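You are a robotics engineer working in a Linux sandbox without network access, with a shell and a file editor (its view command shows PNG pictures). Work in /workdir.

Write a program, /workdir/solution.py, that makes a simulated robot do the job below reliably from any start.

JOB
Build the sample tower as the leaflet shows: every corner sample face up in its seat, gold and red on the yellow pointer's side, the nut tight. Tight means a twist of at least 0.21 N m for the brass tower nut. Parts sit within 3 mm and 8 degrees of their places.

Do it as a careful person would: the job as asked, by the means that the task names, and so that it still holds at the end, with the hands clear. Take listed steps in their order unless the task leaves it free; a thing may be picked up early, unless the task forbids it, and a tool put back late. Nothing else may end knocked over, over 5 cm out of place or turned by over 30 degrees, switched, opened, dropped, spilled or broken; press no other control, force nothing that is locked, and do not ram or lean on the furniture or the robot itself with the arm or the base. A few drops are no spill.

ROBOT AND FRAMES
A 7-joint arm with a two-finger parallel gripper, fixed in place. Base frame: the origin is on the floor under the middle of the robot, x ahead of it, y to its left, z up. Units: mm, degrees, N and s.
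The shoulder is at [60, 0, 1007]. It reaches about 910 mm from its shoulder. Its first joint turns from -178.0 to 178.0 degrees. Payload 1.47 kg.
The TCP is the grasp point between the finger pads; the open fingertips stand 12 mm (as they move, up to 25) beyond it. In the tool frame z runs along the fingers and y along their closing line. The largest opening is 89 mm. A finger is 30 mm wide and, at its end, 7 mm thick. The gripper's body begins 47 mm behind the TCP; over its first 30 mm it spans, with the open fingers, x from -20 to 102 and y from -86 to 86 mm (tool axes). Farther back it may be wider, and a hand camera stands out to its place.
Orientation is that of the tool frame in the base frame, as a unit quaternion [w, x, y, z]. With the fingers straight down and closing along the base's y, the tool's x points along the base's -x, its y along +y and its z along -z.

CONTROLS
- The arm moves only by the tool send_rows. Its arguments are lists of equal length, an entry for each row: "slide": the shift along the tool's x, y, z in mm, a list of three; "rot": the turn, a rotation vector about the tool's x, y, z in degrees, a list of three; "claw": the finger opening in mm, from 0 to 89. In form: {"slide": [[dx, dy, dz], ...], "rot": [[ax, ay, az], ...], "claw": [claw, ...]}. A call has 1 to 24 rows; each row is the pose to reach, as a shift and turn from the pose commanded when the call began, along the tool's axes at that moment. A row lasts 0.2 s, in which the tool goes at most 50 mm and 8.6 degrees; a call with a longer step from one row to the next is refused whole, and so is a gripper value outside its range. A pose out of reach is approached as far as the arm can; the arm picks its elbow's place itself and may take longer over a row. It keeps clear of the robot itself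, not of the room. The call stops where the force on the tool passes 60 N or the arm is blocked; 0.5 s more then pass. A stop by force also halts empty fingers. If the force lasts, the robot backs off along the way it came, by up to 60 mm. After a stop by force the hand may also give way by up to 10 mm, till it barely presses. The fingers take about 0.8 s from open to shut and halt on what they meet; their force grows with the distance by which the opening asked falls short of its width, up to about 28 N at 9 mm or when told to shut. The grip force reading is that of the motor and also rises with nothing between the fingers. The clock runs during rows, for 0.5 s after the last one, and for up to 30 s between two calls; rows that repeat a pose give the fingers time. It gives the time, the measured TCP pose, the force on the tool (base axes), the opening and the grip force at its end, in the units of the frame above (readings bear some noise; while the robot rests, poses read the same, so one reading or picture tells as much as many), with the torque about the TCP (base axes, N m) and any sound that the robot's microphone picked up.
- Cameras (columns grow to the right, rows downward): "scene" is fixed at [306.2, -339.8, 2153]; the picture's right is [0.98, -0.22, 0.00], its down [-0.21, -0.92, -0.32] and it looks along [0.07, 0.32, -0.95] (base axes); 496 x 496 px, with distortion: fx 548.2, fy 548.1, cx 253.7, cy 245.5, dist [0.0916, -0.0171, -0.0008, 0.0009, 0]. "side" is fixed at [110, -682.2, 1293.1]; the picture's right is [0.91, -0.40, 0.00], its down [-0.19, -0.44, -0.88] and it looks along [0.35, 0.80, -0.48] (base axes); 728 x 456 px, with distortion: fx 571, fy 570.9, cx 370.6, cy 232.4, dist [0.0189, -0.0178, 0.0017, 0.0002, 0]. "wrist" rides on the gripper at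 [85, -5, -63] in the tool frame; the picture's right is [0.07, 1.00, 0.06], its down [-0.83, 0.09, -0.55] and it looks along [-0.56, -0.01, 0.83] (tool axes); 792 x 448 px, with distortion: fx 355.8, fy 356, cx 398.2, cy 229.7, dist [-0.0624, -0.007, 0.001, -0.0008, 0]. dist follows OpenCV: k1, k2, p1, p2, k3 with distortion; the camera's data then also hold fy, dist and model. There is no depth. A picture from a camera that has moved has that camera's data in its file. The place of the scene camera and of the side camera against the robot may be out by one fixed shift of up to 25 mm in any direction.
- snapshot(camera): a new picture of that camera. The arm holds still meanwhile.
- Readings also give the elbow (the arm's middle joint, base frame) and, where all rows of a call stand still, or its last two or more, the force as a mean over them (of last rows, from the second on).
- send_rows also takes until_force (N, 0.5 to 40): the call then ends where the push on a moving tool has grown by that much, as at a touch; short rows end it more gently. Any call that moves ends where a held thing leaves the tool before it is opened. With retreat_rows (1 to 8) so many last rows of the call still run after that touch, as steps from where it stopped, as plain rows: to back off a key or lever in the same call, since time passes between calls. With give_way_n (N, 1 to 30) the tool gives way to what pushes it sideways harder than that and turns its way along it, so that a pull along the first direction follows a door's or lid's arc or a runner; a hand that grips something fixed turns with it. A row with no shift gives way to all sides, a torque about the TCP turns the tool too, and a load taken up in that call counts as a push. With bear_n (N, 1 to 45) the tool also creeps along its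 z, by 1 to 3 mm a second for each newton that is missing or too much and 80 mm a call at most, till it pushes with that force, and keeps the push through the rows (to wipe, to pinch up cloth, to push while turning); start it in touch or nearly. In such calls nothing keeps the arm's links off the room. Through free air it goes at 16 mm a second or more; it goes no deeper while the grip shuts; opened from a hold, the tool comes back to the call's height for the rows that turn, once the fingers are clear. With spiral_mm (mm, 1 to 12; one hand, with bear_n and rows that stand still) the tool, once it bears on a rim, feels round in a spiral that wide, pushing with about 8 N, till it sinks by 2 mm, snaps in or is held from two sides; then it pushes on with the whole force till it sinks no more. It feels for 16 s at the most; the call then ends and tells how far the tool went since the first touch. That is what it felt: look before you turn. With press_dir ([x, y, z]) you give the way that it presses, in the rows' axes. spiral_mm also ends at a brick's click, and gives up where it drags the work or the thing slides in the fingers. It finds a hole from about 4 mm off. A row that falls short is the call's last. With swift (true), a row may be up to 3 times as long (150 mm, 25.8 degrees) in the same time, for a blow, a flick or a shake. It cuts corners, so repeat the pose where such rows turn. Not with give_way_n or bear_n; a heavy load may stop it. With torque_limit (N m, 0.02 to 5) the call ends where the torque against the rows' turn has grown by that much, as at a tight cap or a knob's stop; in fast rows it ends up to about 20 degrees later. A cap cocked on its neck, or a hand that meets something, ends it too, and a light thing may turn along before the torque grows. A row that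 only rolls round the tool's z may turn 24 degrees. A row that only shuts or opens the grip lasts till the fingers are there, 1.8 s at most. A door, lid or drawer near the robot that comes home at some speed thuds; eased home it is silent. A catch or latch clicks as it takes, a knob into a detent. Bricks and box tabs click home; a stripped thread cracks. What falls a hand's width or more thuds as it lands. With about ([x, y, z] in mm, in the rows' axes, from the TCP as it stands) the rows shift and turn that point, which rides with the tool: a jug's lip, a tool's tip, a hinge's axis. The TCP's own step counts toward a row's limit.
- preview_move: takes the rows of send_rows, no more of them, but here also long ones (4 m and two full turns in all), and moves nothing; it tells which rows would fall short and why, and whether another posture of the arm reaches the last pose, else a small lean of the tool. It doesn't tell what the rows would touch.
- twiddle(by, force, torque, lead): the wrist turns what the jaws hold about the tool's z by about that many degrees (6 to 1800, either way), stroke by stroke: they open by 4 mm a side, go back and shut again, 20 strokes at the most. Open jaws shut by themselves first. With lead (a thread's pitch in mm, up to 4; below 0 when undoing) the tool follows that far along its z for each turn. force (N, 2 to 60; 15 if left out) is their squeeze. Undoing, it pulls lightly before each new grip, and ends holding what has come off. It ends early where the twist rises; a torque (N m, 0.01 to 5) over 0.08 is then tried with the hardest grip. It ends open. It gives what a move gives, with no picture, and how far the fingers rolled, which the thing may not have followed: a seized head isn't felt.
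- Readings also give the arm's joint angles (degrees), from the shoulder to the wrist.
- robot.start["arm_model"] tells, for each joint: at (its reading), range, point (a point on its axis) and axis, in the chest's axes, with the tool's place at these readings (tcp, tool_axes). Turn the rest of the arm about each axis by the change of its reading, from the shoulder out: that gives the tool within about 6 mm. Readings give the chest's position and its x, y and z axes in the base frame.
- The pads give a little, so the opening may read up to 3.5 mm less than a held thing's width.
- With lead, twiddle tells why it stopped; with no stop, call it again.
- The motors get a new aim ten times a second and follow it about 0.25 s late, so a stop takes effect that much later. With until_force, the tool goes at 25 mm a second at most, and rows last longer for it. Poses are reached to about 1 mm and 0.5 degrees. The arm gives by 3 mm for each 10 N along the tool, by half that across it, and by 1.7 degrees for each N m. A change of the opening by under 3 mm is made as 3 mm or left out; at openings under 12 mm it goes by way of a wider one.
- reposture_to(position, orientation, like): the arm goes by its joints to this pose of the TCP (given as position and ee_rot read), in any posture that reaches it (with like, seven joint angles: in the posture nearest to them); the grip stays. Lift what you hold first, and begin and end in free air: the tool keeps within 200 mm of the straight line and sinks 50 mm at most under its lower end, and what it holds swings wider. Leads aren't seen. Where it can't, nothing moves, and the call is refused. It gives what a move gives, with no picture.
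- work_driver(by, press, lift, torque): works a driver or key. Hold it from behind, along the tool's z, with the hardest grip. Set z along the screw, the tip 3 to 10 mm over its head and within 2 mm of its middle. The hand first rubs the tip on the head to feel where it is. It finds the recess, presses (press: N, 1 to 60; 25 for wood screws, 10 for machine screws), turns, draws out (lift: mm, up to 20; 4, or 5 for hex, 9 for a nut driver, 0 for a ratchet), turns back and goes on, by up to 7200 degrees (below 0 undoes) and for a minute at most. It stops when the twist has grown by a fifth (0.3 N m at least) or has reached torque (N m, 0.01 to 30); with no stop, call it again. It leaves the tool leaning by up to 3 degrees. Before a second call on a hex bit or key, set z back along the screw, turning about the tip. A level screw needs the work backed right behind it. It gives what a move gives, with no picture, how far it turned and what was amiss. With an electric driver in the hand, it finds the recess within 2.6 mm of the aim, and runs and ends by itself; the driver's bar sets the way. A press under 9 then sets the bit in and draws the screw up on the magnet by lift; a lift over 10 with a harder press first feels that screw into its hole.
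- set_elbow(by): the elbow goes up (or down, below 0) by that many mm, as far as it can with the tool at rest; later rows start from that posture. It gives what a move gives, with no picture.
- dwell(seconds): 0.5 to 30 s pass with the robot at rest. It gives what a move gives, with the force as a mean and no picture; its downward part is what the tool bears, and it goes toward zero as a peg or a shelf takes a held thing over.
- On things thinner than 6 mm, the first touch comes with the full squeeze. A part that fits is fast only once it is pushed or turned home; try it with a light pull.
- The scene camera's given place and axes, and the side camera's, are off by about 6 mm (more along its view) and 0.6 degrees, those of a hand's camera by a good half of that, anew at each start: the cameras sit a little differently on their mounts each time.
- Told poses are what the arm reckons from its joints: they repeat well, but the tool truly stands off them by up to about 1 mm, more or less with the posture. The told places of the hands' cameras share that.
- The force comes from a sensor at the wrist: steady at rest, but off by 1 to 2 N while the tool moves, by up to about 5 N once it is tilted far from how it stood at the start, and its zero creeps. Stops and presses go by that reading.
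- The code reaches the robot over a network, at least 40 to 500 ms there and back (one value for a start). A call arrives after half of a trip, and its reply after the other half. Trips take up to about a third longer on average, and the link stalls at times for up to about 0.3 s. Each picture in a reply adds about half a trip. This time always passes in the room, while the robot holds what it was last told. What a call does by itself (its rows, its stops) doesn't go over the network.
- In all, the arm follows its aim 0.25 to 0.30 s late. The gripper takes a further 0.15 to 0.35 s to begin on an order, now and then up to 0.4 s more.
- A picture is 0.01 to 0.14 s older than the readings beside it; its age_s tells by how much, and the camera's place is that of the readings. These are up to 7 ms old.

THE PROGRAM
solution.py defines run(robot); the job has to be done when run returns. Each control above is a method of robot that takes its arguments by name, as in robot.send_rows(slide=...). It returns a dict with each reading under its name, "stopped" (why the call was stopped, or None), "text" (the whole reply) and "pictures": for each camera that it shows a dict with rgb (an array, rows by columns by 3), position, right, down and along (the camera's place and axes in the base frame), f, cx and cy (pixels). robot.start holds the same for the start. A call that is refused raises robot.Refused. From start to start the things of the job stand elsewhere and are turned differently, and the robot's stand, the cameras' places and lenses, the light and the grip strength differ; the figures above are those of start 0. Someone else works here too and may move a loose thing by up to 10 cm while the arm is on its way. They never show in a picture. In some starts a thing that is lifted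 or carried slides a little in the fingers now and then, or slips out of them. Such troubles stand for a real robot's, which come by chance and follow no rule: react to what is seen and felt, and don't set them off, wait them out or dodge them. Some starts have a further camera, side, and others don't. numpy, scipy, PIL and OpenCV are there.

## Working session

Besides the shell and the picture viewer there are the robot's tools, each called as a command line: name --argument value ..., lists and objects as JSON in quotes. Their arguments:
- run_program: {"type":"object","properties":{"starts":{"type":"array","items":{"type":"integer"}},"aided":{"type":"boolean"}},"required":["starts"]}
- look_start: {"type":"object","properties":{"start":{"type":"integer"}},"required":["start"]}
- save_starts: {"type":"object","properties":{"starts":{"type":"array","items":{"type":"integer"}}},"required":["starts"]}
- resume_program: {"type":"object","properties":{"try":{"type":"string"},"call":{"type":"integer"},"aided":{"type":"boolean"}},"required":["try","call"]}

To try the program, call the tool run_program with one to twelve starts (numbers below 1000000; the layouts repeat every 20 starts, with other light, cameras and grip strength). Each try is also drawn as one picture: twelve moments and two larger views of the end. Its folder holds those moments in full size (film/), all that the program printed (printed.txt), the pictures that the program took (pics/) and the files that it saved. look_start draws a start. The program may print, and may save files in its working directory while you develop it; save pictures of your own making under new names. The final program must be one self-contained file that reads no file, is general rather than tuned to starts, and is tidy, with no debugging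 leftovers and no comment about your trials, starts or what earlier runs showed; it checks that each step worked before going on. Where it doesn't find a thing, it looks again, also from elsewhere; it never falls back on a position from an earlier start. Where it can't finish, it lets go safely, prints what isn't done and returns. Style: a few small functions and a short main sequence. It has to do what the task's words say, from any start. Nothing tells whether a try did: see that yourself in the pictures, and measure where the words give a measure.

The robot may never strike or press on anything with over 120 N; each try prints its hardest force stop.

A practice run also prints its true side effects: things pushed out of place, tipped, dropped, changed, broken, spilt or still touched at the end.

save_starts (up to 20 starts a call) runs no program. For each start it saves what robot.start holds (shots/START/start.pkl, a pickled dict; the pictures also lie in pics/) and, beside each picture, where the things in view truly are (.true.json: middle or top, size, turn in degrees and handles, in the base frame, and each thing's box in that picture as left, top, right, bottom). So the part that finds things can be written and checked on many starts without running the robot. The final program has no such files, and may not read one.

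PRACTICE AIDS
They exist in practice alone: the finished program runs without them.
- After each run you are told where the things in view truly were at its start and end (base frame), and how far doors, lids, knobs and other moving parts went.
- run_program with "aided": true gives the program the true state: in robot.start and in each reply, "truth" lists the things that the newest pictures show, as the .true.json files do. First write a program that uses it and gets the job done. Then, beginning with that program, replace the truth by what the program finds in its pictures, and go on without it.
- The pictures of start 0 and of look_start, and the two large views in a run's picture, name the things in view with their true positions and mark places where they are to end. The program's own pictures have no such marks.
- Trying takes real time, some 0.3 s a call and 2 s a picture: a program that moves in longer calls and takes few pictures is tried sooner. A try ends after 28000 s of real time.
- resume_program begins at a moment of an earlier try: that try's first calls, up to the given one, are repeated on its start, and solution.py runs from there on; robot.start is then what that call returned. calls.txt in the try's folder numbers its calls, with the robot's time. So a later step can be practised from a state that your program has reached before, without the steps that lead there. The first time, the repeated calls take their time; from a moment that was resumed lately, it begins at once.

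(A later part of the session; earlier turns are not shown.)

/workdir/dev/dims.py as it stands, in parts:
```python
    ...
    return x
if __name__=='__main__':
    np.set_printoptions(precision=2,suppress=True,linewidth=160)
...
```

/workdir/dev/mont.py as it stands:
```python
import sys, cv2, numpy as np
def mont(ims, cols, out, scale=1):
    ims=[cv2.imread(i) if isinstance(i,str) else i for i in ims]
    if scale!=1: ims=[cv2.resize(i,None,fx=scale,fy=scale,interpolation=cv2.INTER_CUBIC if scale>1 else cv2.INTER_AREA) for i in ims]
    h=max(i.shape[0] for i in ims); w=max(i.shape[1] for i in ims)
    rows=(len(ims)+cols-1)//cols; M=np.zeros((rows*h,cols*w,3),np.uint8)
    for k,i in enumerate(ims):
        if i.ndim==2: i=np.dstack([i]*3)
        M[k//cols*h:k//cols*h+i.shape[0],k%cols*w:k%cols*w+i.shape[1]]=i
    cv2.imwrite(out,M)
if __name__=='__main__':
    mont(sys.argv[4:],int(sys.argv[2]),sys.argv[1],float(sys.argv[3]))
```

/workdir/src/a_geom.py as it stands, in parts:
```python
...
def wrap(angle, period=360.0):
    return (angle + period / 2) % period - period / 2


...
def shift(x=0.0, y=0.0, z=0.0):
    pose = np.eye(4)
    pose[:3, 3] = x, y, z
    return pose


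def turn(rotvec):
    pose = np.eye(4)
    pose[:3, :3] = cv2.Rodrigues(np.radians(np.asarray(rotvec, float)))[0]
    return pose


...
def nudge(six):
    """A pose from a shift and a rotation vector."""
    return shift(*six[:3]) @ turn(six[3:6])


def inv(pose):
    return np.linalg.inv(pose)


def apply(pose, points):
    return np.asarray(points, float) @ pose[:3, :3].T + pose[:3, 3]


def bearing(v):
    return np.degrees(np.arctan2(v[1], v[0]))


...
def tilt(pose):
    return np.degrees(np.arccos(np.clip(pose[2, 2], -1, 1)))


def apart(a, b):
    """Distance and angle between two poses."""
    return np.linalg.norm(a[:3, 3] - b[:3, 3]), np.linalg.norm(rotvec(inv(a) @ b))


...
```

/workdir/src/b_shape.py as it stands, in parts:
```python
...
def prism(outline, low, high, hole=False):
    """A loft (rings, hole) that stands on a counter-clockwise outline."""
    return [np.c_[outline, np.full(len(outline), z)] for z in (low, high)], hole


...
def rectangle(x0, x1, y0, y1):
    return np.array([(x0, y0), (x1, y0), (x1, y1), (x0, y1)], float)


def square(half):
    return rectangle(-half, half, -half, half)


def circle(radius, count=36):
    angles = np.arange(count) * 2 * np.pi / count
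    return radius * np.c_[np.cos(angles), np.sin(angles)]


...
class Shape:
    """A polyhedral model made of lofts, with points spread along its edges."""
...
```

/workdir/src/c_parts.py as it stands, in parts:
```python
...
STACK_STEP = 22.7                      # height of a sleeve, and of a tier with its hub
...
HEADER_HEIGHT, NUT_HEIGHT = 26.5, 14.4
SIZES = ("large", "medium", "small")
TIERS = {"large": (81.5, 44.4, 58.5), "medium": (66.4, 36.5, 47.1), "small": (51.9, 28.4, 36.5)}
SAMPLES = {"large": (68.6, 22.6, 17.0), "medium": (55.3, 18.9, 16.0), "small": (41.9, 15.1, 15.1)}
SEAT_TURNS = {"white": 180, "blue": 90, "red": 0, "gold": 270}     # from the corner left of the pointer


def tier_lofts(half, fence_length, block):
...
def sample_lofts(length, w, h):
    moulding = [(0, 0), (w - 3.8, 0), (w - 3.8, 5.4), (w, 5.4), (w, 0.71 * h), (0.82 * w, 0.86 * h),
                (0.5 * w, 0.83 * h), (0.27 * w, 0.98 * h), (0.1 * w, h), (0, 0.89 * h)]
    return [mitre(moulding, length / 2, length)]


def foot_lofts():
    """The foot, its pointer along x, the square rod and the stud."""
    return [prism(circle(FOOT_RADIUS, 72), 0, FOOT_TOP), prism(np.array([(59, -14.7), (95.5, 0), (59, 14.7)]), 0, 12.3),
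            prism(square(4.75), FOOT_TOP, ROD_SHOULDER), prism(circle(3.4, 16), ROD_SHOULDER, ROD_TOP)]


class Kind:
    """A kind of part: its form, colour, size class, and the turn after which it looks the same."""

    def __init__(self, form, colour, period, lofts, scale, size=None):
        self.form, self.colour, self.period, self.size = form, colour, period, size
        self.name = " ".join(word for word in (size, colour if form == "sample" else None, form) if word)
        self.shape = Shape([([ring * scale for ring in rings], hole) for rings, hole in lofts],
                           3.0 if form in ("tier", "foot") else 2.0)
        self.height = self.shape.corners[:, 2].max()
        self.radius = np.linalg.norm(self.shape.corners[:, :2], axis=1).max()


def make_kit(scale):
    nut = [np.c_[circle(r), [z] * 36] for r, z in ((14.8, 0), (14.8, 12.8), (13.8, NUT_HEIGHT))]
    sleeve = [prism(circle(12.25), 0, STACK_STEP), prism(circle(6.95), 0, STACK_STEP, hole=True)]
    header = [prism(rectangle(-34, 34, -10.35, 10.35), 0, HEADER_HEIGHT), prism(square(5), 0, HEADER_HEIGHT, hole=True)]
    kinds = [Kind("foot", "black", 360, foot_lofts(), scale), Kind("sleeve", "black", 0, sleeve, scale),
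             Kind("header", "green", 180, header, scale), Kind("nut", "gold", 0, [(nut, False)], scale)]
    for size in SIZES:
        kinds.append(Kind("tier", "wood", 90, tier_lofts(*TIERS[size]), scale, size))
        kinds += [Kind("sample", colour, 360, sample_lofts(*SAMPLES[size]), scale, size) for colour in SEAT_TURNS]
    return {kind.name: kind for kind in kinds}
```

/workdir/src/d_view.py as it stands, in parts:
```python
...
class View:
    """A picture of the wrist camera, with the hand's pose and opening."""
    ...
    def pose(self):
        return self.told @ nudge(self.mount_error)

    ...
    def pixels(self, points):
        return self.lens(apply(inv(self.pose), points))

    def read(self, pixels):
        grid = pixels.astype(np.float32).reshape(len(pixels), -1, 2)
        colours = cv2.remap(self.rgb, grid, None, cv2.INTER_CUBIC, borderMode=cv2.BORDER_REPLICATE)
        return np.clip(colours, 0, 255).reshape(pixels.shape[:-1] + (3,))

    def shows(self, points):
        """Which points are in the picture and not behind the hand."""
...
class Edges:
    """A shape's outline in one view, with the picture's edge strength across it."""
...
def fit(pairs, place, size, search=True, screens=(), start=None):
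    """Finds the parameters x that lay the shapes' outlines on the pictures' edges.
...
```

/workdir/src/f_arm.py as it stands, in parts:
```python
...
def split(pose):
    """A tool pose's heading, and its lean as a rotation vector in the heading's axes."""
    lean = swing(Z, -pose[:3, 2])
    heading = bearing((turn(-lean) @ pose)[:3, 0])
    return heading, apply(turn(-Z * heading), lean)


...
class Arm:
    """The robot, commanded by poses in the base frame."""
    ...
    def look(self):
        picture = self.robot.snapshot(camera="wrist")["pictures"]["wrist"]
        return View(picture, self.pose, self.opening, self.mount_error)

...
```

```bash
cd /workdir
cat > dev/common.py <<'E'
import pickle, sys, time, glob, json
sys.path.insert(0,'dev')
from mont import mont
for f in sorted(glob.glob('src/*.py')): exec(compile(open(f).read(),f,'exec'))
np.set_printoptions(precision=2,suppress=True,linewidth=170)
def sq(im,n=480):
    f=n/max(im.shape[:2]); return cv2.resize(im,None,fx=f,fy=f,interpolation=cv2.INTER_AREA if f<1 else cv2.INTER_CUBIC)
def draw(view,items,S=3,crop=True,pad=15):
    im=cv2.resize(view.rgb[:,:,::-1].astype(np.uint8),None,fx=S,fy=S,interpolation=cv2.INTER_CUBIC); A=[np.zeros((0,2))]
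    for shape,T in items:
        e=Edges(view,shape,inv(view.pose)@T,3,())
        for p,w in zip(e.pixels,e.weights):
            if w>0.05: cv2.circle(im,tuple(np.round(((p+.5)*S-.5)*16).astype(int)),14,(255,255,0) if w>.5 else (255,0,255),-1,cv2.LINE_AA,4)
        A.append(e.pixels)
    A=np.vstack(A)
    if crop and len(A):
        a=np.maximum(A.min(0)-pad,0).astype(int)*S; b=(A.max(0)+pad).astype(int)*S; im=im[a[1]:b[1],a[0]:b[0]]
    return im
def truth_of(i):
    T={}
    for f in glob.glob(f'shots/{i%20}/pics/*.true.json'):
        for t in json.load(open(f))['things']: T[(t['name'],tuple(t['centre']))]=t
    out=[]
    for t in T.values():
        n=t['name'].replace('corner ','').replace('black ','').replace('tower ','')
        P=shift(*t['centre'])@turn(Z*(t['yaw']+(180 if 'sample' in n else 270 if n=='foot' else 0)))@shift(-14.5*t['size'][2]/190 if n=='foot' else 0,0,-t['size'][2]/2)
        out.append((n,P,t['tilt']))
        if n=='foot': s=t['size'][2]/190.
    return out,s
class Fake:
    def __init__(s,i): s.start=pickle.load(open(f'shots/{i}/start.pkl','rb'))
def start_view(i):
    r=Fake(i); a=Arm(r); return View(r.start['pictures']['wrist'],a.pose,a.opening,np.zeros(6))
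def log_views(path,err=None):
    log,tr=pickle.load(open(path,'rb')); err=np.zeros(6) if err is None else err
    return [(t,View(p,h,o,err)) for t,p,h,o in log]
E
cat > /tmp/d.py <<'E'
exec(open('dev/common.py').read())
import os
kit=make_kit(1.01); S={}
VV=[(int(i),start_view(int(i))) for i in os.listdir('shots')]
for i in (9,44,121,102,114,103): VV+=[(i,v) for t,v in log_views(f'runs/009_start{i}/log.pkl')]
for i,v in VV:
    tr,s=truth_of(i)
    for n,P,tl in tr:
        k=kit[n]; d=P[:3,3]-v.pose[:3,3]
        if tl or np.hypot(*d[:2])>-1.2*d[2] or not v.shows(apply(P,k.shape.corners[:150])).all(): continue
        sg=np.array([4,4,3,0,0,2]); x,sup=fit([(v,k.shape)],lambda x:[inv(v.pose)@P@nudge(x*sg)@np.diag([s/1.01]*3+[1])],6)
        if sup<.6: S.setdefault('bad '+k.form+k.colour,[]).append([sup]*3); continue
        P=P@nudge(x*sg)
        def add(name,pts): S.setdefault(name,[]).append(np.median(v.read(v.pixels(apply(P,pts))),0))
        if k.form=='sample':
            L,w,h=SAMPLES[k.size]; a=np.array([(L/2-w*u,t,13) for u in (.25,.5,.75) for t in np.linspace(-L/2+6,L/2-8,6)]); add(k.colour,np.r_[a,a[:,[1,0,2]]])
            if k.name=='large gold sample': add('mat',[(-20,-20,0),(-22,-20,0)])
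        elif k.form=='tier': add('wood',np.c_[circle(20),[6]*36])
        elif k.form=='sleeve': add('sleeve',np.c_[circle(9.5),[22]*36])
        else: add('foot',np.c_[circle(40),[10]*36]); add('pointer',[(70,0,12),(72,0,12)])
pickle.dump(S,open('/tmp/S.pkl','wb'))
for n,c in sorted(S.items()):
    if n.startswith('bad'): print(n,len(c)); continue
    hsv=cv2.cvtColor(np.array(c,np.float32)[None],cv2.COLOR_RGB2HSV)[0]
    if n=='red': hsv[:,0]=wrap(hsv[:,0])
    print(n,len(c),*[np.percentile(hsv[:,j],[0,3,50,97,100]).round(2 if j==1 else 0) for j in range(3)])
E
time python3 /tmp/d.py
```

```text
bad footblack 3
bad samplegold 15
bad samplewhite 5
bad sleeveblack 7
blue 159 [209. 212. 219. 228. 230.] [0.23 0.31 0.5  0.6  0.63] [ 59.  75. 113. 159. 162.]
foot 95 [  2.   6. 153. 323. 358.] [0.01 0.02 0.07 0.15 0.16] [ 45.  50.  79.  99. 107.]
gold 189 [34. 34. 41. 48. 51.] [0.33 0.58 0.76 0.87 0.92] [ 98. 114. 161. 226. 242.]
mat 87 [  1.   5. 185. 337. 359.] [0.02 0.03 0.09 0.44 0.53] [ 24.  45. 117. 182. 233.]
pointer 95 [37. 38. 44. 69. 99.] [0.19 0.35 0.7  0.84 0.88] [ 44. 113. 238. 255. 255.]
red 143 [-10.  -5.  -0.   8.  10.] [0.48 0.53 0.69 0.79 0.81] [ 88. 105. 146. 185. 191.]
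sleeve 207 [  5.  13.  89. 340. 352.] [0.   0.02 0.09 0.17 0.27] [ 38.  53.  74. 108. 116.]
white 169 [  3.  11.  48. 354. 358.] [0.   0.   0.1  0.2  0.22] [140. 156. 229. 255. 255.]
wood 198 [27. 28. 36. 47. 52.] [0.3  0.36 0.45 0.6  0.63] [ 84. 108. 190. 253. 255.]
real	0m26.172s
user	0m50.484s
sys	0m0.886s
```

```bash
cd /workdir; cat > src/e_find.py <<'E'
# ---------------------------------------------------------------- finding things

class Thing:
    def __init__(self, kind, pose, score=0.0):
        self.kind, self.pose, self.score = kind, pose, score

    @property
    def middle(self):
        return apply(self.pose, Z * self.kind.height / 2)


def ramp(value, zero, one):
    return np.clip((value - zero) / (one - zero), 0, 1)


def colour_masks(rgb, valid):
    """How much each cell of a top view looks like each of the kit's colours."""
    hue, sat, val = cv2.split(cv2.cvtColor(rgb, cv2.COLOR_RGB2HSV))

    def tinted(middle, width, least):
        return ramp(np.abs(wrap(hue - middle)), width + 8, width) * ramp(sat, least - 0.06, least + 0.06)

    filled = np.where(valid, val, np.median(val[valid])).astype(np.uint8)
    light = val / np.maximum(cv2.medianBlur(filled, 61), 10)
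    green, warm = tinted(135, 45, 0.19), tinted(42, 21, 0.28)
    plain = (valid & (green < 0.5) & (sat < 0.25)).astype(np.float32)
    plain_light = val * cv2.blur(plain, (81, 81)) / (cv2.blur(plain * val, (81, 81)) + 1e-3)
    off_table = cv2.morphologyEx(1 - green * valid, cv2.MORPH_CLOSE, np.ones((23, 23)))
    masks = {"red": tinted(0, 14, 0.36), "blue": tinted(220, 18, 0.29), "wood": warm,
             "white": ramp(light, 1.15, 1.4) * ramp(sat, 0.38, 0.26),
             "black": ramp(np.maximum(light, plain_light), 0.85, 0.65) * ramp(sat * val, 28, 18),
             "green": green * np.maximum(off_table, ramp(light, 0.95, 0.8)),
             "slate": (1 - tinted(135, 45, 0.17)) * ramp(sat, 0.35, 0.25) * ramp(val / np.median(val[valid]), 1.1, 0.85)}
    masks["gold"] = np.maximum(warm, masks["white"] * cv2.dilate(tinted(42, 15, 0.55), np.ones((5, 5))))
    masks["brass"] = np.maximum(warm, masks["white"])
    masks["wood"] = cv2.morphologyEx(warm, cv2.MORPH_CLOSE, np.ones((3, 3)))
    return {name: (mask * valid).astype(np.float32) for name, mask in masks.items()}


def level_grid(corner, count, cell, level):
    xs, ys = np.meshgrid(corner[0] + cell * np.arange(count), corner[1] + cell * np.arange(count))
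    return np.stack([xs, ys, np.full(xs.shape, float(level))], -1)


class TopView:
    """A view thrown onto the level plane on which things stand."""
    CELL = 2.0

    def __init__(self, view, level, screens=()):
        self.view, self.level, self.eye = view, level, view.pose[:3, 3]
        span = max(250, 1.2 * (self.eye[2] - level))
        self.corner = self.eye[:2] - span
        grid = level_grid(self.corner, 2 * int(span / self.CELL), self.CELL, level)
        self.valid = view.shows(grid[::2, ::2]).repeat(2, 0).repeat(2, 1)
        self.rgb = view.read(view.pixels(grid))
        for shape, pose in screens:
            self.valid &= cv2.dilate(self.stamp(shape, pose, (0, 0), self.valid.shape), np.ones((5, 5))) == 0
        self.masks = colour_masks(self.rgb, self.valid)

    def cells(self, points):
        rays = points - self.eye
        reach = (self.level - self.eye[2]) / np.minimum(rays[..., 2:], -5)
        return (self.eye[:2] + rays[..., :2] * reach - self.corner) / self.CELL

    def stamp(self, shape, pose, origin, size):
        """A shape's silhouette in the window of cells that begins at origin."""
        image = np.zeros(size, np.float32)
        corners = np.round((self.cells(apply(pose, shape.corners)) - origin) * 16).astype(np.int32)
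        for face in np.split(corners, np.cumsum([len(face) for face in shape.faces])[:-1]):
            cv2.fillPoly(image, [face], 1.0, shift=4)
        return image

    def overlap(self, thing):
        """How well a thing's silhouette and its colour cover each other, and how much of it is in view."""
        body = self.stamp(thing.kind.blob, thing.pose, (0, 0), self.valid.shape)
        rim, mask = cv2.dilate(body, np.ones((7, 7))) - body, self.masks[thing.kind.colour]
        seen = body[self.valid].sum()
        return (body * mask).sum() / (seen + (rim * mask).sum() + 1), seen / (body.sum() + 1)

    def best_match(self, kind, rest, mask, centre, reach):
        """The best place and turn for a kind of thing, resting so, within reach of a cell."""
        attitude, period = rest
        half = int((kind.radius + 1.5 * kind.blob.corners[:, 2].max()) / self.CELL) + 4
        size = (2 * (half + reach) + 1,) * 2
        window = np.float32([[1, 0, half + reach - centre[0]], [0, 1, half + reach - centre[1]]])
        mask, valid = (cv2.warpAffine(image.astype(np.float32), window, size) for image in (mask, self.valid))
        best = Thing(kind, np.eye(4))
        for angle in np.arange(0, max(period, 1), 6 if kind.form == "tier" else 12):
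            pose = shift(*(self.corner + centre * self.CELL), self.level) @ turn(Z * angle) @ attitude
            body = self.stamp(kind.blob, pose, centre - half, (2 * half + 1,) * 2)
            rim = cv2.dilate(body, np.ones((7, 7))) - body
            inside, around, seen = (cv2.matchTemplate(*pair, cv2.TM_CCORR) for pair in ((mask, body), (mask, rim), (valid, body)))
            _, score, _, at = cv2.minMaxLoc(inside / (around + 0.7 * seen + 0.3 * body.sum()))
            if score > best.score:
                best = Thing(kind, shift(*((np.array(at) - reach) * self.CELL)) @ pose, score)
        return best

    def proposals(self, kinds):
        """Rough guesses at things of these kinds, from the patches of their colours."""
        found = []
        for colour in sorted({kind.colour for kind in kinds}):
            family = [kind for kind in kinds if kind.colour == colour]
            least = 0.5 * (min(kind.radius for kind in family) / self.CELL) ** 2
            patches = cv2.morphologyEx((self.masks[colour] > 0.5).astype(np.uint8), cv2.MORPH_OPEN, np.ones((3, 3)))
            _, labels, stats, _ = cv2.connectedComponentsWithStats(patches)
            mask = self.masks[colour].copy()
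            for label, (x, y, w, h, area) in list(enumerate(stats))[1:]:
                for _ in range(3 * (area > least)):
                    centre, reach = np.array([x + w // 2, y + h // 2]), max(w, h) // 2
                    guesses = [self.best_match(kind, rest, mask, centre, reach) for kind in family for rest in kind.rests]
                    best = max(guesses, key=lambda guess: guess.score)
                    found += [guess for guess in guesses if guess.score > max(0.42, best.score - 0.1)]
                    mask *= 1 - cv2.dilate(self.stamp(best.kind.blob, best.pose, (0, 0), mask.shape), np.ones((3, 3)))
                    if best.score < 0.42 or mask[labels == label].sum() < least:
                        break
        return found


def refit(thing, views, spread, frame=None, search=True, screens=(), shape=None):
    """A thing fitted anew; spread is how far it may be off, in mm and degrees along the frame's axes."""
    frame = shift(*thing.middle) if frame is None else frame
    cameras = [inv(view.pose) @ frame for view in views]
    local = inv(frame) @ thing.pose

    def place(x):
        pose = nudge(x * spread) @ local
        return [camera @ pose for camera in cameras]

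    x, support = fit([(view, shape or thing.kind.shape) for view in views], place, 6, search, screens)
    return Thing(thing.kind, frame @ nudge(x * spread) @ local, support)


def footprint(thing):
    return cv2.convexHull(apply(thing.pose, thing.kind.blob.corners)[:, :2].astype(np.float32))


def coincide(a, b, share=0.5):
    """Whether two things would take up the same room."""
    if np.linalg.norm((a.middle - b.middle)[:2]) > max(a.kind.radius, b.kind.radius):
        return False
    a, b = footprint(a), footprint(b)
    return cv2.intersectConvexConvex(a, b)[0] > share * min(cv2.contourArea(a), cv2.contourArea(b))


def confirm(guess, tops, screens):
    """Fits a guess to the views that show it best, and scores it by edges and colour together."""
    rated = [(top.overlap(guess)[1] ** 4 / np.linalg.norm(top.eye - guess.middle), top) for top in tops]
    rated.sort(key=lambda pair: -pair[0])
    best = [top for worth, top in rated[:3] if worth >= 0.2 * rated[0][0]]
    views = [top.view for top in best]
    thing = refit(guess, views, (3, 3, 4, 0, 0, 4), screens=screens)
    if len(views) > 1 and guess.kind.form != "foot":
        tipped = refit(guess, views, (3, 3, 4, 9, 9, 5), screens=screens)
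        thing = tipped if tipped.score > thing.score + 0.05 and apart(tipped.pose, thing.pose)[1] > 3 else thing
    thing.score = (thing.score + np.mean([top.overlap(thing)[0] for top in best])) / 2
    return thing


def find_things(tops, kinds, screens=()):
    """All things of these kinds that the top views show, the surest first."""
    guesses, things = [], []
    for guess in sorted((g for top in tops for g in top.proposals(kinds)), key=lambda g: -g.score):
        if not any(other.kind is guess.kind and guess.kind.alike(guess.pose, other.pose, 9, 25) for other in guesses):
            guesses.append(guess)
    for thing in sorted((confirm(guess, tops, screens) for guess in guesses), key=lambda t: -t.score):
        if thing.score > 0.5 and not any(coincide(thing, other) for other in things):
            things.append(thing)
    return things


def work_level(views, shoulder):
    """The height at which overlapping views of the table agree best."""
    def discord(level):
        grid = level_grid(shoulder[:2] + (150, -250), 80, 9.0, level)
        shown = np.array([view.shows(grid) for view in views])[..., None]
        colours = np.array([view.read(view.pixels(grid)) for view in views])
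        tints = colours / (colours.sum(-1, keepdims=True) + 30)
        mean = (tints * shown).sum(0) / np.maximum(shown.sum(0), 1)
        return (np.abs(tints - mean) * shown).sum() / np.maximum(shown.sum(0) - 1, 0).sum()

    rough = min(shoulder[2] - np.arange(160, 380, 20), key=discord)
    return min(rough + np.arange(-15, 16, 5), key=discord)


E
python3 - <<'E'
s=open('src/c_parts.py').read()
a=s.index('class Kind'); 
s=s[:a]+'''class Kind:
    """A kind of part: its form, colour, size class, and the turn after which it looks the same."""

    def __init__(self, form, colour, period, lofts, scale, size=None):
        self.form, self.colour, self.period, self.scale, self.size = form, colour, period, scale, size
        self.name = " ".join(word for word in (size, colour if form == "sample" else None, form) if word)
        lofts = [([ring * scale for ring in rings], hole) for rings, hole in lofts]
        self.shape, self.blob = Shape(lofts, 3.0 if form in ("tier", "foot") else 2.0), Shape(lofts[:1])
        self.height = self.shape.corners[:, 2].max()
        self.radius = np.linalg.norm(self.blob.corners[:, :2], axis=1).max()
        self.rests = [(np.eye(4), period)] + [(self.laid(turn(way)), period) for way, period in OTHER_RESTS.get(form, ())]

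    def laid(self, attitude):
        corners = apply(attitude, self.blob.corners)
        return shift(*-(corners.min(0) + corners.max(0))[:2] / 2, -corners[:, 2].min()) @ attitude

    def alike(self, a, b, distance, angle):
        """Whether two poses of this kind of part are much the same, allowing for its symmetry."""
        change, middle = inv(a) @ b, Z * self.height / 2
        lean = min(tilt(change), 180 - tilt(change)) if self.form == "sleeve" else tilt(change)
        twist = abs(wrap(bearing(change[:2, 0]), self.period)) if self.period else 0
        return np.linalg.norm(apply(change, middle) - middle) < distance and max(lean, twist) < angle


def make_kit(scale):
    nut = [np.c_[circle(r), [z] * 36] for r, z in ((14.8, 0), (14.8, 12.8), (13.8, NUT_HEIGHT))]
    sleeve = [prism(circle(12.25), 0, STACK_STEP), prism(circle(6.95), 0, STACK_STEP, hole=True)]
    header = [prism(rectangle(-34, 34, -10.35, 10.35), 0, HEADER_HEIGHT), prism(square(5), 0, HEADER_HEIGHT, hole=True)]
    kinds = [Kind("foot", "slate", 0, foot_lofts(), scale), Kind("sleeve", "black", 0, sleeve, scale),
             Kind("header", "green", 180, header, scale), Kind("nut", "brass", 0, [(nut, False)], scale)]
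    for size in SIZES:
        kinds.append(Kind("tier", "wood", 90, tier_lofts(*TIERS[size]), scale, size))
        kinds += [Kind("sample", colour, 360, sample_lofts(*SAMPLES[size]), scale, size) for colour in SEAT_TURNS]
    return {kind.name: kind for kind in kinds}


'''
s=s.replace('''# from the corner left of the pointer
''','''# from the corner left of the pointer
OTHER_RESTS = {"sleeve": [(Y * 90, 360)], "header": [(X * 90, 360)]}
''')
open('src/c_parts.py','w').write(s)
E
cat > dev/t_find.py <<'E'
exec(open('dev/common.py').read())
def report(things,i):
    tr,s=truth_of(i); used=set(); out=[]
    for t in things:
        m=[(j,n,P,tl) for j,(n,P,tl) in enumerate(tr) if n==t.kind.name and np.linalg.norm((apply(P,Z*t.kind.height/2)-t.middle)[:2])<12]
        if m and (m[0][3] or t.kind.alike(m[0][2],t.pose,15,8)):
            used.add(m[0][0])
            if m[0][3] or tilt(t.pose)>1 or t.score<.68: out.append(f'{t.kind.name} {t.score:.2f} tilt {tilt(t.pose):.0f}/{m[0][3]}')
        else: out.append(f'?{t.kind.name} {t.middle.round()} {t.score:.2f} t{tilt(t.pose):.0f}')
    print('  ','; '.join(out)); return [n for j,(n,P,tl) in enumerate(tr) if j not in used]
if __name__=='__main__':
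  for i in map(int,sys.argv[1:]):
    t0=time.time(); V=[v for t,v in log_views(f'runs/009_start{i}/log.pkl') if t=='survey']
    lv=work_level(V,np.array([60,0,1007.])); t1=time.time()
    tops=[TopView(v,lv) for v in V]; t2=time.time(); kit=make_kit(1.02)
    th=find_things(tops,[k for k in kit.values() if k.form!='foot']); t3=time.time()
    print(i,lv,truth_of(i)[0][2][1][2,3],np.diff([t0,t1,t2,t3])); print('   missing',report(th,i))
E
OMP_NUM_THREADS=1 OPENBLAS_NUM_THREADS=1 python3 dev/t_find.py 9 44 121 102 114 103
```

```text
< truncated: earlier output is in /tmp/bash_jobs.1000/a6f4af0027be/stdout >
 t0; ?medium gold sample [ 879. -393.  762.] 0.55 t14; ?large gold sample [ 241. -788.  758.] 0.55 t0; ?nut [648. 848. 767.] 0.55 t0; ?header [ 860. -510.  769.] 0.54 t90; ?small gold sample [647. 478. 768.] 0.54 t0; ?medium white sample [705. 267. 760.] 0.54 t4; ?sleeve [140. 328. 770.] 0.54 t90; ?large white sample [ 823. -271.  758.] 0.53 t10; ?large gold sample [ 793. -509.  766.] 0.53 t0; ?medium gold sample [ 969. -520.  763.] 0.53 t0; ?large white sample [1020. -305.  767.] 0.53 t0; ?small gold sample [686. 314. 762.] 0.52 t12; ?sleeve [106. 338. 768.] 0.52 t90; ?medium gold sample [ 242. -764.  778.] 0.52 t0; ?small white sample [525. 302. 757.] 0.51 t0; ?small white sample [ 39. 298. 767.] 0.51 t0; ?nut [ 878. -249.  760.] 0.51 t4; ?small gold sample [ 859. -279.  762.] 0.51 t0; ?small white sample [ 327. -258.  765.] 0.51 t0
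   missing ['foot', 'small gold sample']
102 762.0 757.0 [ 0.77  0.63 83.03]
   ?small red sample [ 634. -205.  763.] 0.88 t0; ?small blue sample [ 569. -212.  764.] 0.86 t0; ?nut [593. 440. 766.] 0.86 t0; ?small white sample [ 693. -211.  761.] 0.81 t9; ?medium gold sample [610.  33. 772.] 0.73 t0; ?sleeve [687. 858. 774.] 0.70 t0; ?header [440. 608. 768.] 0.63 t0; ?small gold sample [-297.  869.  770.] 0.63 t0; ?sleeve [-75. 255. 774.] 0.62 t0; ?small gold sample [1024. -505.  771.] 0.62 t0; ?large gold sample [693. 493. 765.] 0.60 t14; ?large gold sample [ 707. -424.  760.] 0.60 t0; ?medium gold sample [-312.  476.  776.] 0.59 t0; ?medium gold sample [ 825. -414.  761.] 0.58 t11; ?small gold sample [819. 411. 771.] 0.57 t0; ?sleeve [ -69. -769.  774.] 0.57 t90; ?medium white sample [801. 346. 759.] 0.56 t0; ?header [ 986. -445.  776.] 0.56 t90; ?sleeve [128. 319. 774.] 0.55 t0; ?large gold sample [ 761. -416.  769.] 0.54 t0; ?sleeve [ 99. 338. 775.] 0.54 t90; ?small gold sample [865. 558. 764.] 0.54 t0; ?nut [616.   2. 768.] 0.54 t0; ?medium gold sample [1030. -405.  766.] 0.54 t0; ?nut [900. 690. 768.] 0.53 t0; ?nut [1040. -479.  768.] 0.52 t0; ?nut [ 38. 288. 769.] 0.52 t0; ?small white sample [873. 705. 768.] 0.52 t0; ?sleeve [210. 135. 775.] 0.52 t90; ?sleeve [ 193. -118.  774.] 0.52 t94; ?sleeve [210.  -3. 775.] 0.52 t0; ?medium gold sample [ 345. -356.  769.] 0.52 t0; ?medium tier [ 638. -458.  764.] 0.51 t0; ?sleeve [ 233. -221.  775.] 0.50 t90; ?sleeve [-39. 255. 774.] 0.50 t90; ?sleeve [ 996. -163.  772.] 0.50 t90
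   missing ['foot', 'large gold sample']
114 747.0 740.5 [  0.79   0.71 120.79]
   ?nut [379. 364. 751.] 0.89 t0; medium red sample 0.85 tilt 7/0; ?small red sample [ 620. -328.  747.] 0.82 t0; ?small white sample [ 523. -312.  748.] 0.80 t0; ?large gold sample [ 420. -133.  753.] 0.77 t9; ?header [386. 437. 753.] 0.76 t0; ?small blue sample [ 439. -395.  747.] 0.76 t13; ?nut [-352.  397.  752.] 0.72 t0; small gold sample 0.69 tilt 13/22; sleeve 0.67 tilt 0/0; ?large gold sample [ 227. -535.  745.] 0.66 t0; ?nut [-357.  812.  754.] 0.62 t0; ?sleeve [-75. 244. 757.] 0.61 t0; ?medium white sample [ 892. -808.  755.] 0.61 t0; ?nut [752. 204. 754.] 0.60 t0; ?small gold sample [ 874. -702.  757.] 0.60 t0; ?small gold sample [726. 344. 756.] 0.60 t0; ?nut [ 844. -733.  750.] 0.59 t0; ?sleeve [189.   1. 758.] 0.59 t90; ?sleeve [ 132. -155.  762.] 0.59 t90; ?sleeve [-40. 246. 758.] 0.59 t90; ?sleeve [ 196. -115.  757.] 0.58 t0; ?sleeve [100. 337. 760.] 0.58 t90; ?medium white sample [ 826. -473.  754.] 0.58 t13; ?sleeve [ 250. -262.  759.] 0.56 t90; sleeve 0.56 tilt 0/0; ?sleeve [ -6. 248. 755.] 0.55 t90; ?sleeve [  95. -149.  759.] 0.55 t90; ?sleeve [120. 319. 758.] 0.54 t0; ?sleeve [ 184. -101.  759.] 0.54 t90; ?nut [673. 504. 755.] 0.54 t0; ?sleeve [ 891. 1062.  757.] 0.54 t0; ?medium white sample [ 873. -482.  755.] 0.54 t12; ?sleeve [188. 113. 758.] 0.52 t0; ?sleeve [224. 226. 757.] 0.52 t90; ?header [ 804. -722.  760.] 0.51 t0; ?sleeve [ 840. -480.  758.] 0.51 t90; ?large white sample [774. 144. 754.] 0.51 t3; ?nut [ 873. -519.  755.] 0.50 t10; ?nut [ 845. -697.  759.] 0.50 t0
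Still running in the background as job /tmp/bash_jobs.1000/a6f4af0027be (pid 2547).
```

```bash
kill -- -$(cat /tmp/bash_jobs.1000/a6f4af0027be/pid) 2>/dev/null; cd /workdir; ls; ls src dev runs; wc -l src/*.py
```

```text
dev
pics
runs
shots
solution.py
src
start0
v
dev:
base.py
cal0.npy
common.py
dims.py
dims2.py
dims3.py
e1.py
e2.py
kin.py
mont.py
t_find.py

runs:
002_start0
003_start0
005_start0
006_start0
009_start102
009_start103
009_start114
009_start121
009_start44
009_start9

src:
a_geom.py
b_shape.py
c_parts.py
d_view.py
e_find.py
f_arm.py
   82 src/a_geom.py
   80 src/b_shape.py
   71 src/c_parts.py
  163 src/d_view.py
  184 src/e_find.py
  104 src/f_arm.py
  684 total
```

```bash
cd /workdir; cat src/a_geom.py src/b_shape.py src/c_parts.py
```

```text
"""Builds the sample tower: three rounds of sleeve, tier and four corner samples, then header and nut.

Units are mm, degrees and N. A pose is a 4x4 matrix in the robot's base frame.
"""
import itertools

import cv2
import numpy as np
from scipy import ndimage
from scipy.spatial import cKDTree

X, Y, Z = np.eye(3)
FINGERS_DOWN = np.diag([1.0, -1.0, -1.0, 1.0])


class Trouble(Exception):
    """A step did not work out."""


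# ---------------------------------------------------------------- poses

def wrap(angle, period=360.0):
    return (angle + period / 2) % period - period / 2


def unit(v):
    return v / np.maximum(np.linalg.norm(v, axis=-1, keepdims=True), 1e-9)


def shift(x=0.0, y=0.0, z=0.0):
    pose = np.eye(4)
    pose[:3, 3] = x, y, z
    return pose


def turn(rotvec):
    pose = np.eye(4)
    pose[:3, :3] = cv2.Rodrigues(np.radians(np.asarray(rotvec, float)))[0]
    return pose


def rotvec(pose):
    return np.degrees(cv2.Rodrigues(np.ascontiguousarray(pose[:3, :3]))[0].ravel())


def nudge(six):
    """A pose from a shift and a rotation vector."""
    return shift(*six[:3]) @ turn(six[3:6])


def inv(pose):
    return np.linalg.inv(pose)


def apply(pose, points):
    return np.asarray(points, float) @ pose[:3, :3].T + pose[:3, 3]


def bearing(v):
    return np.degrees(np.arctan2(v[1], v[0]))


def swing(a, b):
    """The shortest turn that takes direction a to direction b, as a rotation vector."""
    axis = np.cross(a, b)
    return unit(axis) * np.degrees(np.arctan2(np.linalg.norm(axis), np.dot(a, b)))


def tilt(pose):
    return np.degrees(np.arccos(np.clip(pose[2, 2], -1, 1)))


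def apart(a, b):
    """Distance and angle between two poses."""
    return np.linalg.norm(a[:3, 3] - b[:3, 3]), np.linalg.norm(rotvec(inv(a) @ b))


def hand_at(point, heading, lean=0.0):
    """Tool pose, fingers down, its camera on the heading's side; a positive lean lowers the camera."""
    return shift(*point) @ turn(Z * heading) @ turn(Y * lean) @ FINGERS_DOWN


# ---------------------------------------------------------------- shapes

def prism(outline, low, high, hole=False):
    """A loft (rings, hole) that stands on a counter-clockwise outline."""
    return [np.c_[outline, np.full(len(outline), z)] for z in (low, high)], hole


def mitre(profile, corner, length):
    """An L-shaped loft: its outer corner at (corner, corner), its profile as (way in from outside, height)."""
    side, z = corner - np.array(profile)[:, 0], np.array(profile)[:, 1]
    end = np.full(len(z), corner - length)
    return [np.c_[side, end, z], np.c_[side, side, z], np.c_[end, side, z]], False


def rectangle(x0, x1, y0, y1):
    return np.array([(x0, y0), (x1, y0), (x1, y1), (x0, y1)], float)


def square(half):
    return rectangle(-half, half, -half, half)


def circle(radius, count=36):
    angles = np.arange(count) * 2 * np.pi / count
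    return radius * np.c_[np.cos(angles), np.sin(angles)]


def loft_edges(rings, hole):
    """The edges of a loft as (start, end, normal of one face, normal of the other)."""
    ahead = [np.roll(ring, -1, 0) for ring in rings]
    sides = [unit(np.cross(ahead[k] - rings[k], rings[k + 1] - rings[k])) for k in range(len(rings) - 1)]
    last = unit(rings[-1] - rings[-2])
    if hole:
        return [(rings[-1], ahead[-1], last, -last)]
    edges = [(rings[0], ahead[0], sides[0], unit(rings[0] - rings[1])), (rings[-1], ahead[-1], sides[-1], last)]
    return edges + [(rings[k], rings[k + 1], side, np.roll(side, 1, 0)) for k, side in enumerate(sides)]


class Shape:
    """A polyhedral model made of lofts, with points spread along its edges."""

    def __init__(self, lofts, spacing=2.0):
        self.faces = []
        for rings, hole in lofts:
            if not hole:
                self.faces += [rings[0], rings[-1]]
                for a, b in zip(rings, rings[1:]):
                    self.faces += list(np.stack([a, np.roll(a, -1, 0), np.roll(b, -1, 0), b], 1))
        self.corners = np.vstack(self.faces)
        quads = np.array([face for face in self.faces if len(face) == 4])
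        self.quad_normals = unit(np.cross(quads[:, 2] - quads[:, 0], quads[:, 3] - quads[:, 1]))
        self.quad_levels = (self.quad_normals * quads[:, 0]).sum(1)
        self.quads = quads
        edges = np.concatenate([np.stack(e, 1) for loft in lofts for e in loft_edges(*loft)])
        counts = np.maximum(1, np.linalg.norm(edges[:, 1] - edges[:, 0], axis=1) // spacing).astype(int)
        self.share = np.concatenate([(np.arange(n) + 1.0) / (n + 1) for n in counts])
        self.counts = counts
        edges = np.repeat(edges, counts, 0)
        self.points = edges[:, 0] + self.share[:, None] * (edges[:, 1] - edges[:, 0])
        self.tangents = unit(edges[:, 1] - edges[:, 0])
        self.normals = edges[:, 2:]

    def hides(self, eye, points):
        """Which points lie behind this shape, seen from the eye."""
        rays = points - eye
        spokes = self.quads - eye
        sides = rays @ np.cross(spokes, np.roll(spokes, -1, 1)).reshape(-1, 3).T > 0
        within = sides.reshape(len(rays), -1, 4).sum(2) % 4 == 0
        eye_side = np.sign(self.quad_normals @ eye - self.quad_levels)
        return (within & ((points @ self.quad_normals.T - self.quad_levels) * eye_side < -0.1)).any(1)

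    def outline(self, eye):
        """Indices of the edge points that show from the eye, and which of them are mere creases."""
        front = (self.normals * (eye - self.points)[:, None]).sum(2) > 0
        crease = front.all(1) & ((self.normals[:, 0] * self.normals[:, 1]).sum(1) < 0.3)
        shown = np.flatnonzero(crease | (front[:, 0] != front[:, 1]))
        shown = shown[~self.hides(eye, self.points[shown])]
        return shown, crease[shown]


# ---------------------------------------------------------------- the kit (sizes before scaling)

STACK_STEP = 22.7                      # height of a sleeve, and of a tier with its hub
PLATE, FENCE_TOP, HUB = 5.7, 4.6, 12.3
FOOT_RADIUS, FOOT_TOP, ROD_SHOULDER, ROD_TOP = 66.5, 10.0, 179.5, 189.8
HEADER_HEIGHT, NUT_HEIGHT = 26.5, 14.4
SIZES = ("large", "medium", "small")
TIERS = {"large": (81.5, 44.4, 58.5), "medium": (66.4, 36.5, 47.1), "small": (51.9, 28.4, 36.5)}
SAMPLES = {"large": (68.6, 22.6, 17.0), "medium": (55.3, 18.9, 16.0), "small": (41.9, 15.1, 15.1)}
SEAT_TURNS = {"white": 180, "blue": 90, "red": 0, "gold": 270}     # from the corner left of the pointer
OTHER_RESTS = {"sleeve": [(Y * 90, 360)], "header": [(X * 90, 360)]}


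def tier_lofts(half, fence_length, block):
    fence = mitre([(0, 0), (2.6, 0), (2.6, 3.0), (1.8, 4.2), (-0.2, FENCE_TOP)], half, fence_length)[0]
    stop = [np.c_[rectangle(block - 13.25, block - cut, block - 13.25, block - cut), [z] * 4]
            for cut, z in ((0, 0), (0, 2.5), (1.25, FENCE_TOP))]
    seats = [([apply(shift(z=PLATE) @ turn(Z * angle), ring) for ring in rings], False)
             for angle in SEAT_TURNS.values() for rings in (fence, stop)]
    return [prism(square(half), 0, PLATE), prism(square(HUB), PLATE, STACK_STEP),
            prism(square(5.0), 0, STACK_STEP, hole=True)] + seats


def sample_lofts(length, w, h):
    moulding = [(0, 0), (w - 3.8, 0), (w - 3.8, 5.4), (w, 5.4), (w, 0.71 * h), (0.82 * w, 0.86 * h),
                (0.5 * w, 0.83 * h), (0.27 * w, 0.98 * h), (0.1 * w, h), (0, 0.89 * h)]
    return [mitre(moulding, length / 2, length)]


def foot_lofts():
    """The foot, its pointer along x, the square rod and the stud."""
    return [prism(circle(FOOT_RADIUS, 72), 0, FOOT_TOP), prism(np.array([(59, -14.7), (95.5, 0), (59, 14.7)]), 0, 12.3),
            prism(square(4.75), FOOT_TOP, ROD_SHOULDER), prism(circle(3.4, 16), ROD_SHOULDER, ROD_TOP)]


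class Kind:
    """A kind of part: its form, colour, size class, and the turn after which it looks the same."""

    def __init__(self, form, colour, period, lofts, scale, size=None):
        self.form, self.colour, self.period, self.scale, self.size = form, colour, period, scale, size
        self.name = " ".join(word for word in (size, colour if form == "sample" else None, form) if word)
        lofts = [([ring * scale for ring in rings], hole) for rings, hole in lofts]
        self.shape, self.blob = Shape(lofts, 3.0 if form in ("tier", "foot") else 2.0), Shape(lofts[:1])
        self.height = self.shape.corners[:, 2].max()
        self.radius = np.linalg.norm(self.blob.corners[:, :2], axis=1).max()
        self.rests = [(np.eye(4), period)] + [(self.laid(turn(way)), period) for way, period in OTHER_RESTS.get(form, ())]

    def laid(self, attitude):
        corners = apply(attitude, self.blob.corners)
        return shift(*-(corners.min(0) + corners.max(0))[:2] / 2, -corners[:, 2].min()) @ attitude

    def alike(self, a, b, distance, angle):
        """Whether two poses of this kind of part are much the same, allowing for its symmetry."""
        change, middle = inv(a) @ b, Z * self.height / 2
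        lean = min(tilt(change), 180 - tilt(change)) if self.form == "sleeve" else tilt(change)
        twist = abs(wrap(bearing(change[:2, 0]), self.period)) if self.period else 0
        return np.linalg.norm(apply(change, middle) - middle) < distance and max(lean, twist) < angle


def make_kit(scale):
    nut = [np.c_[circle(r), [z] * 36] for r, z in ((14.8, 0), (14.8, 12.8), (13.8, NUT_HEIGHT))]
    sleeve = [prism(circle(12.25), 0, STACK_STEP), prism(circle(6.95), 0, STACK_STEP, hole=True)]
    header = [prism(rectangle(-34, 34, -10.35, 10.35), 0, HEADER_HEIGHT), prism(square(5), 0, HEADER_HEIGHT, hole=True)]
    kinds = [Kind("foot", "slate", 0, foot_lofts(), scale), Kind("sleeve", "black", 0, sleeve, scale),
             Kind("header", "green", 180, header, scale), Kind("nut", "brass", 0, [(nut, False)], scale)]
    for size in SIZES:
        kinds.append(Kind("tier", "wood", 90, tier_lofts(*TIERS[size]), scale, size))
        kinds += [Kind("sample", colour, 360, sample_lofts(*SAMPLES[size]), scale, size) for colour in SEAT_TURNS]
    return {kind.name: kind for kind in kinds}
```

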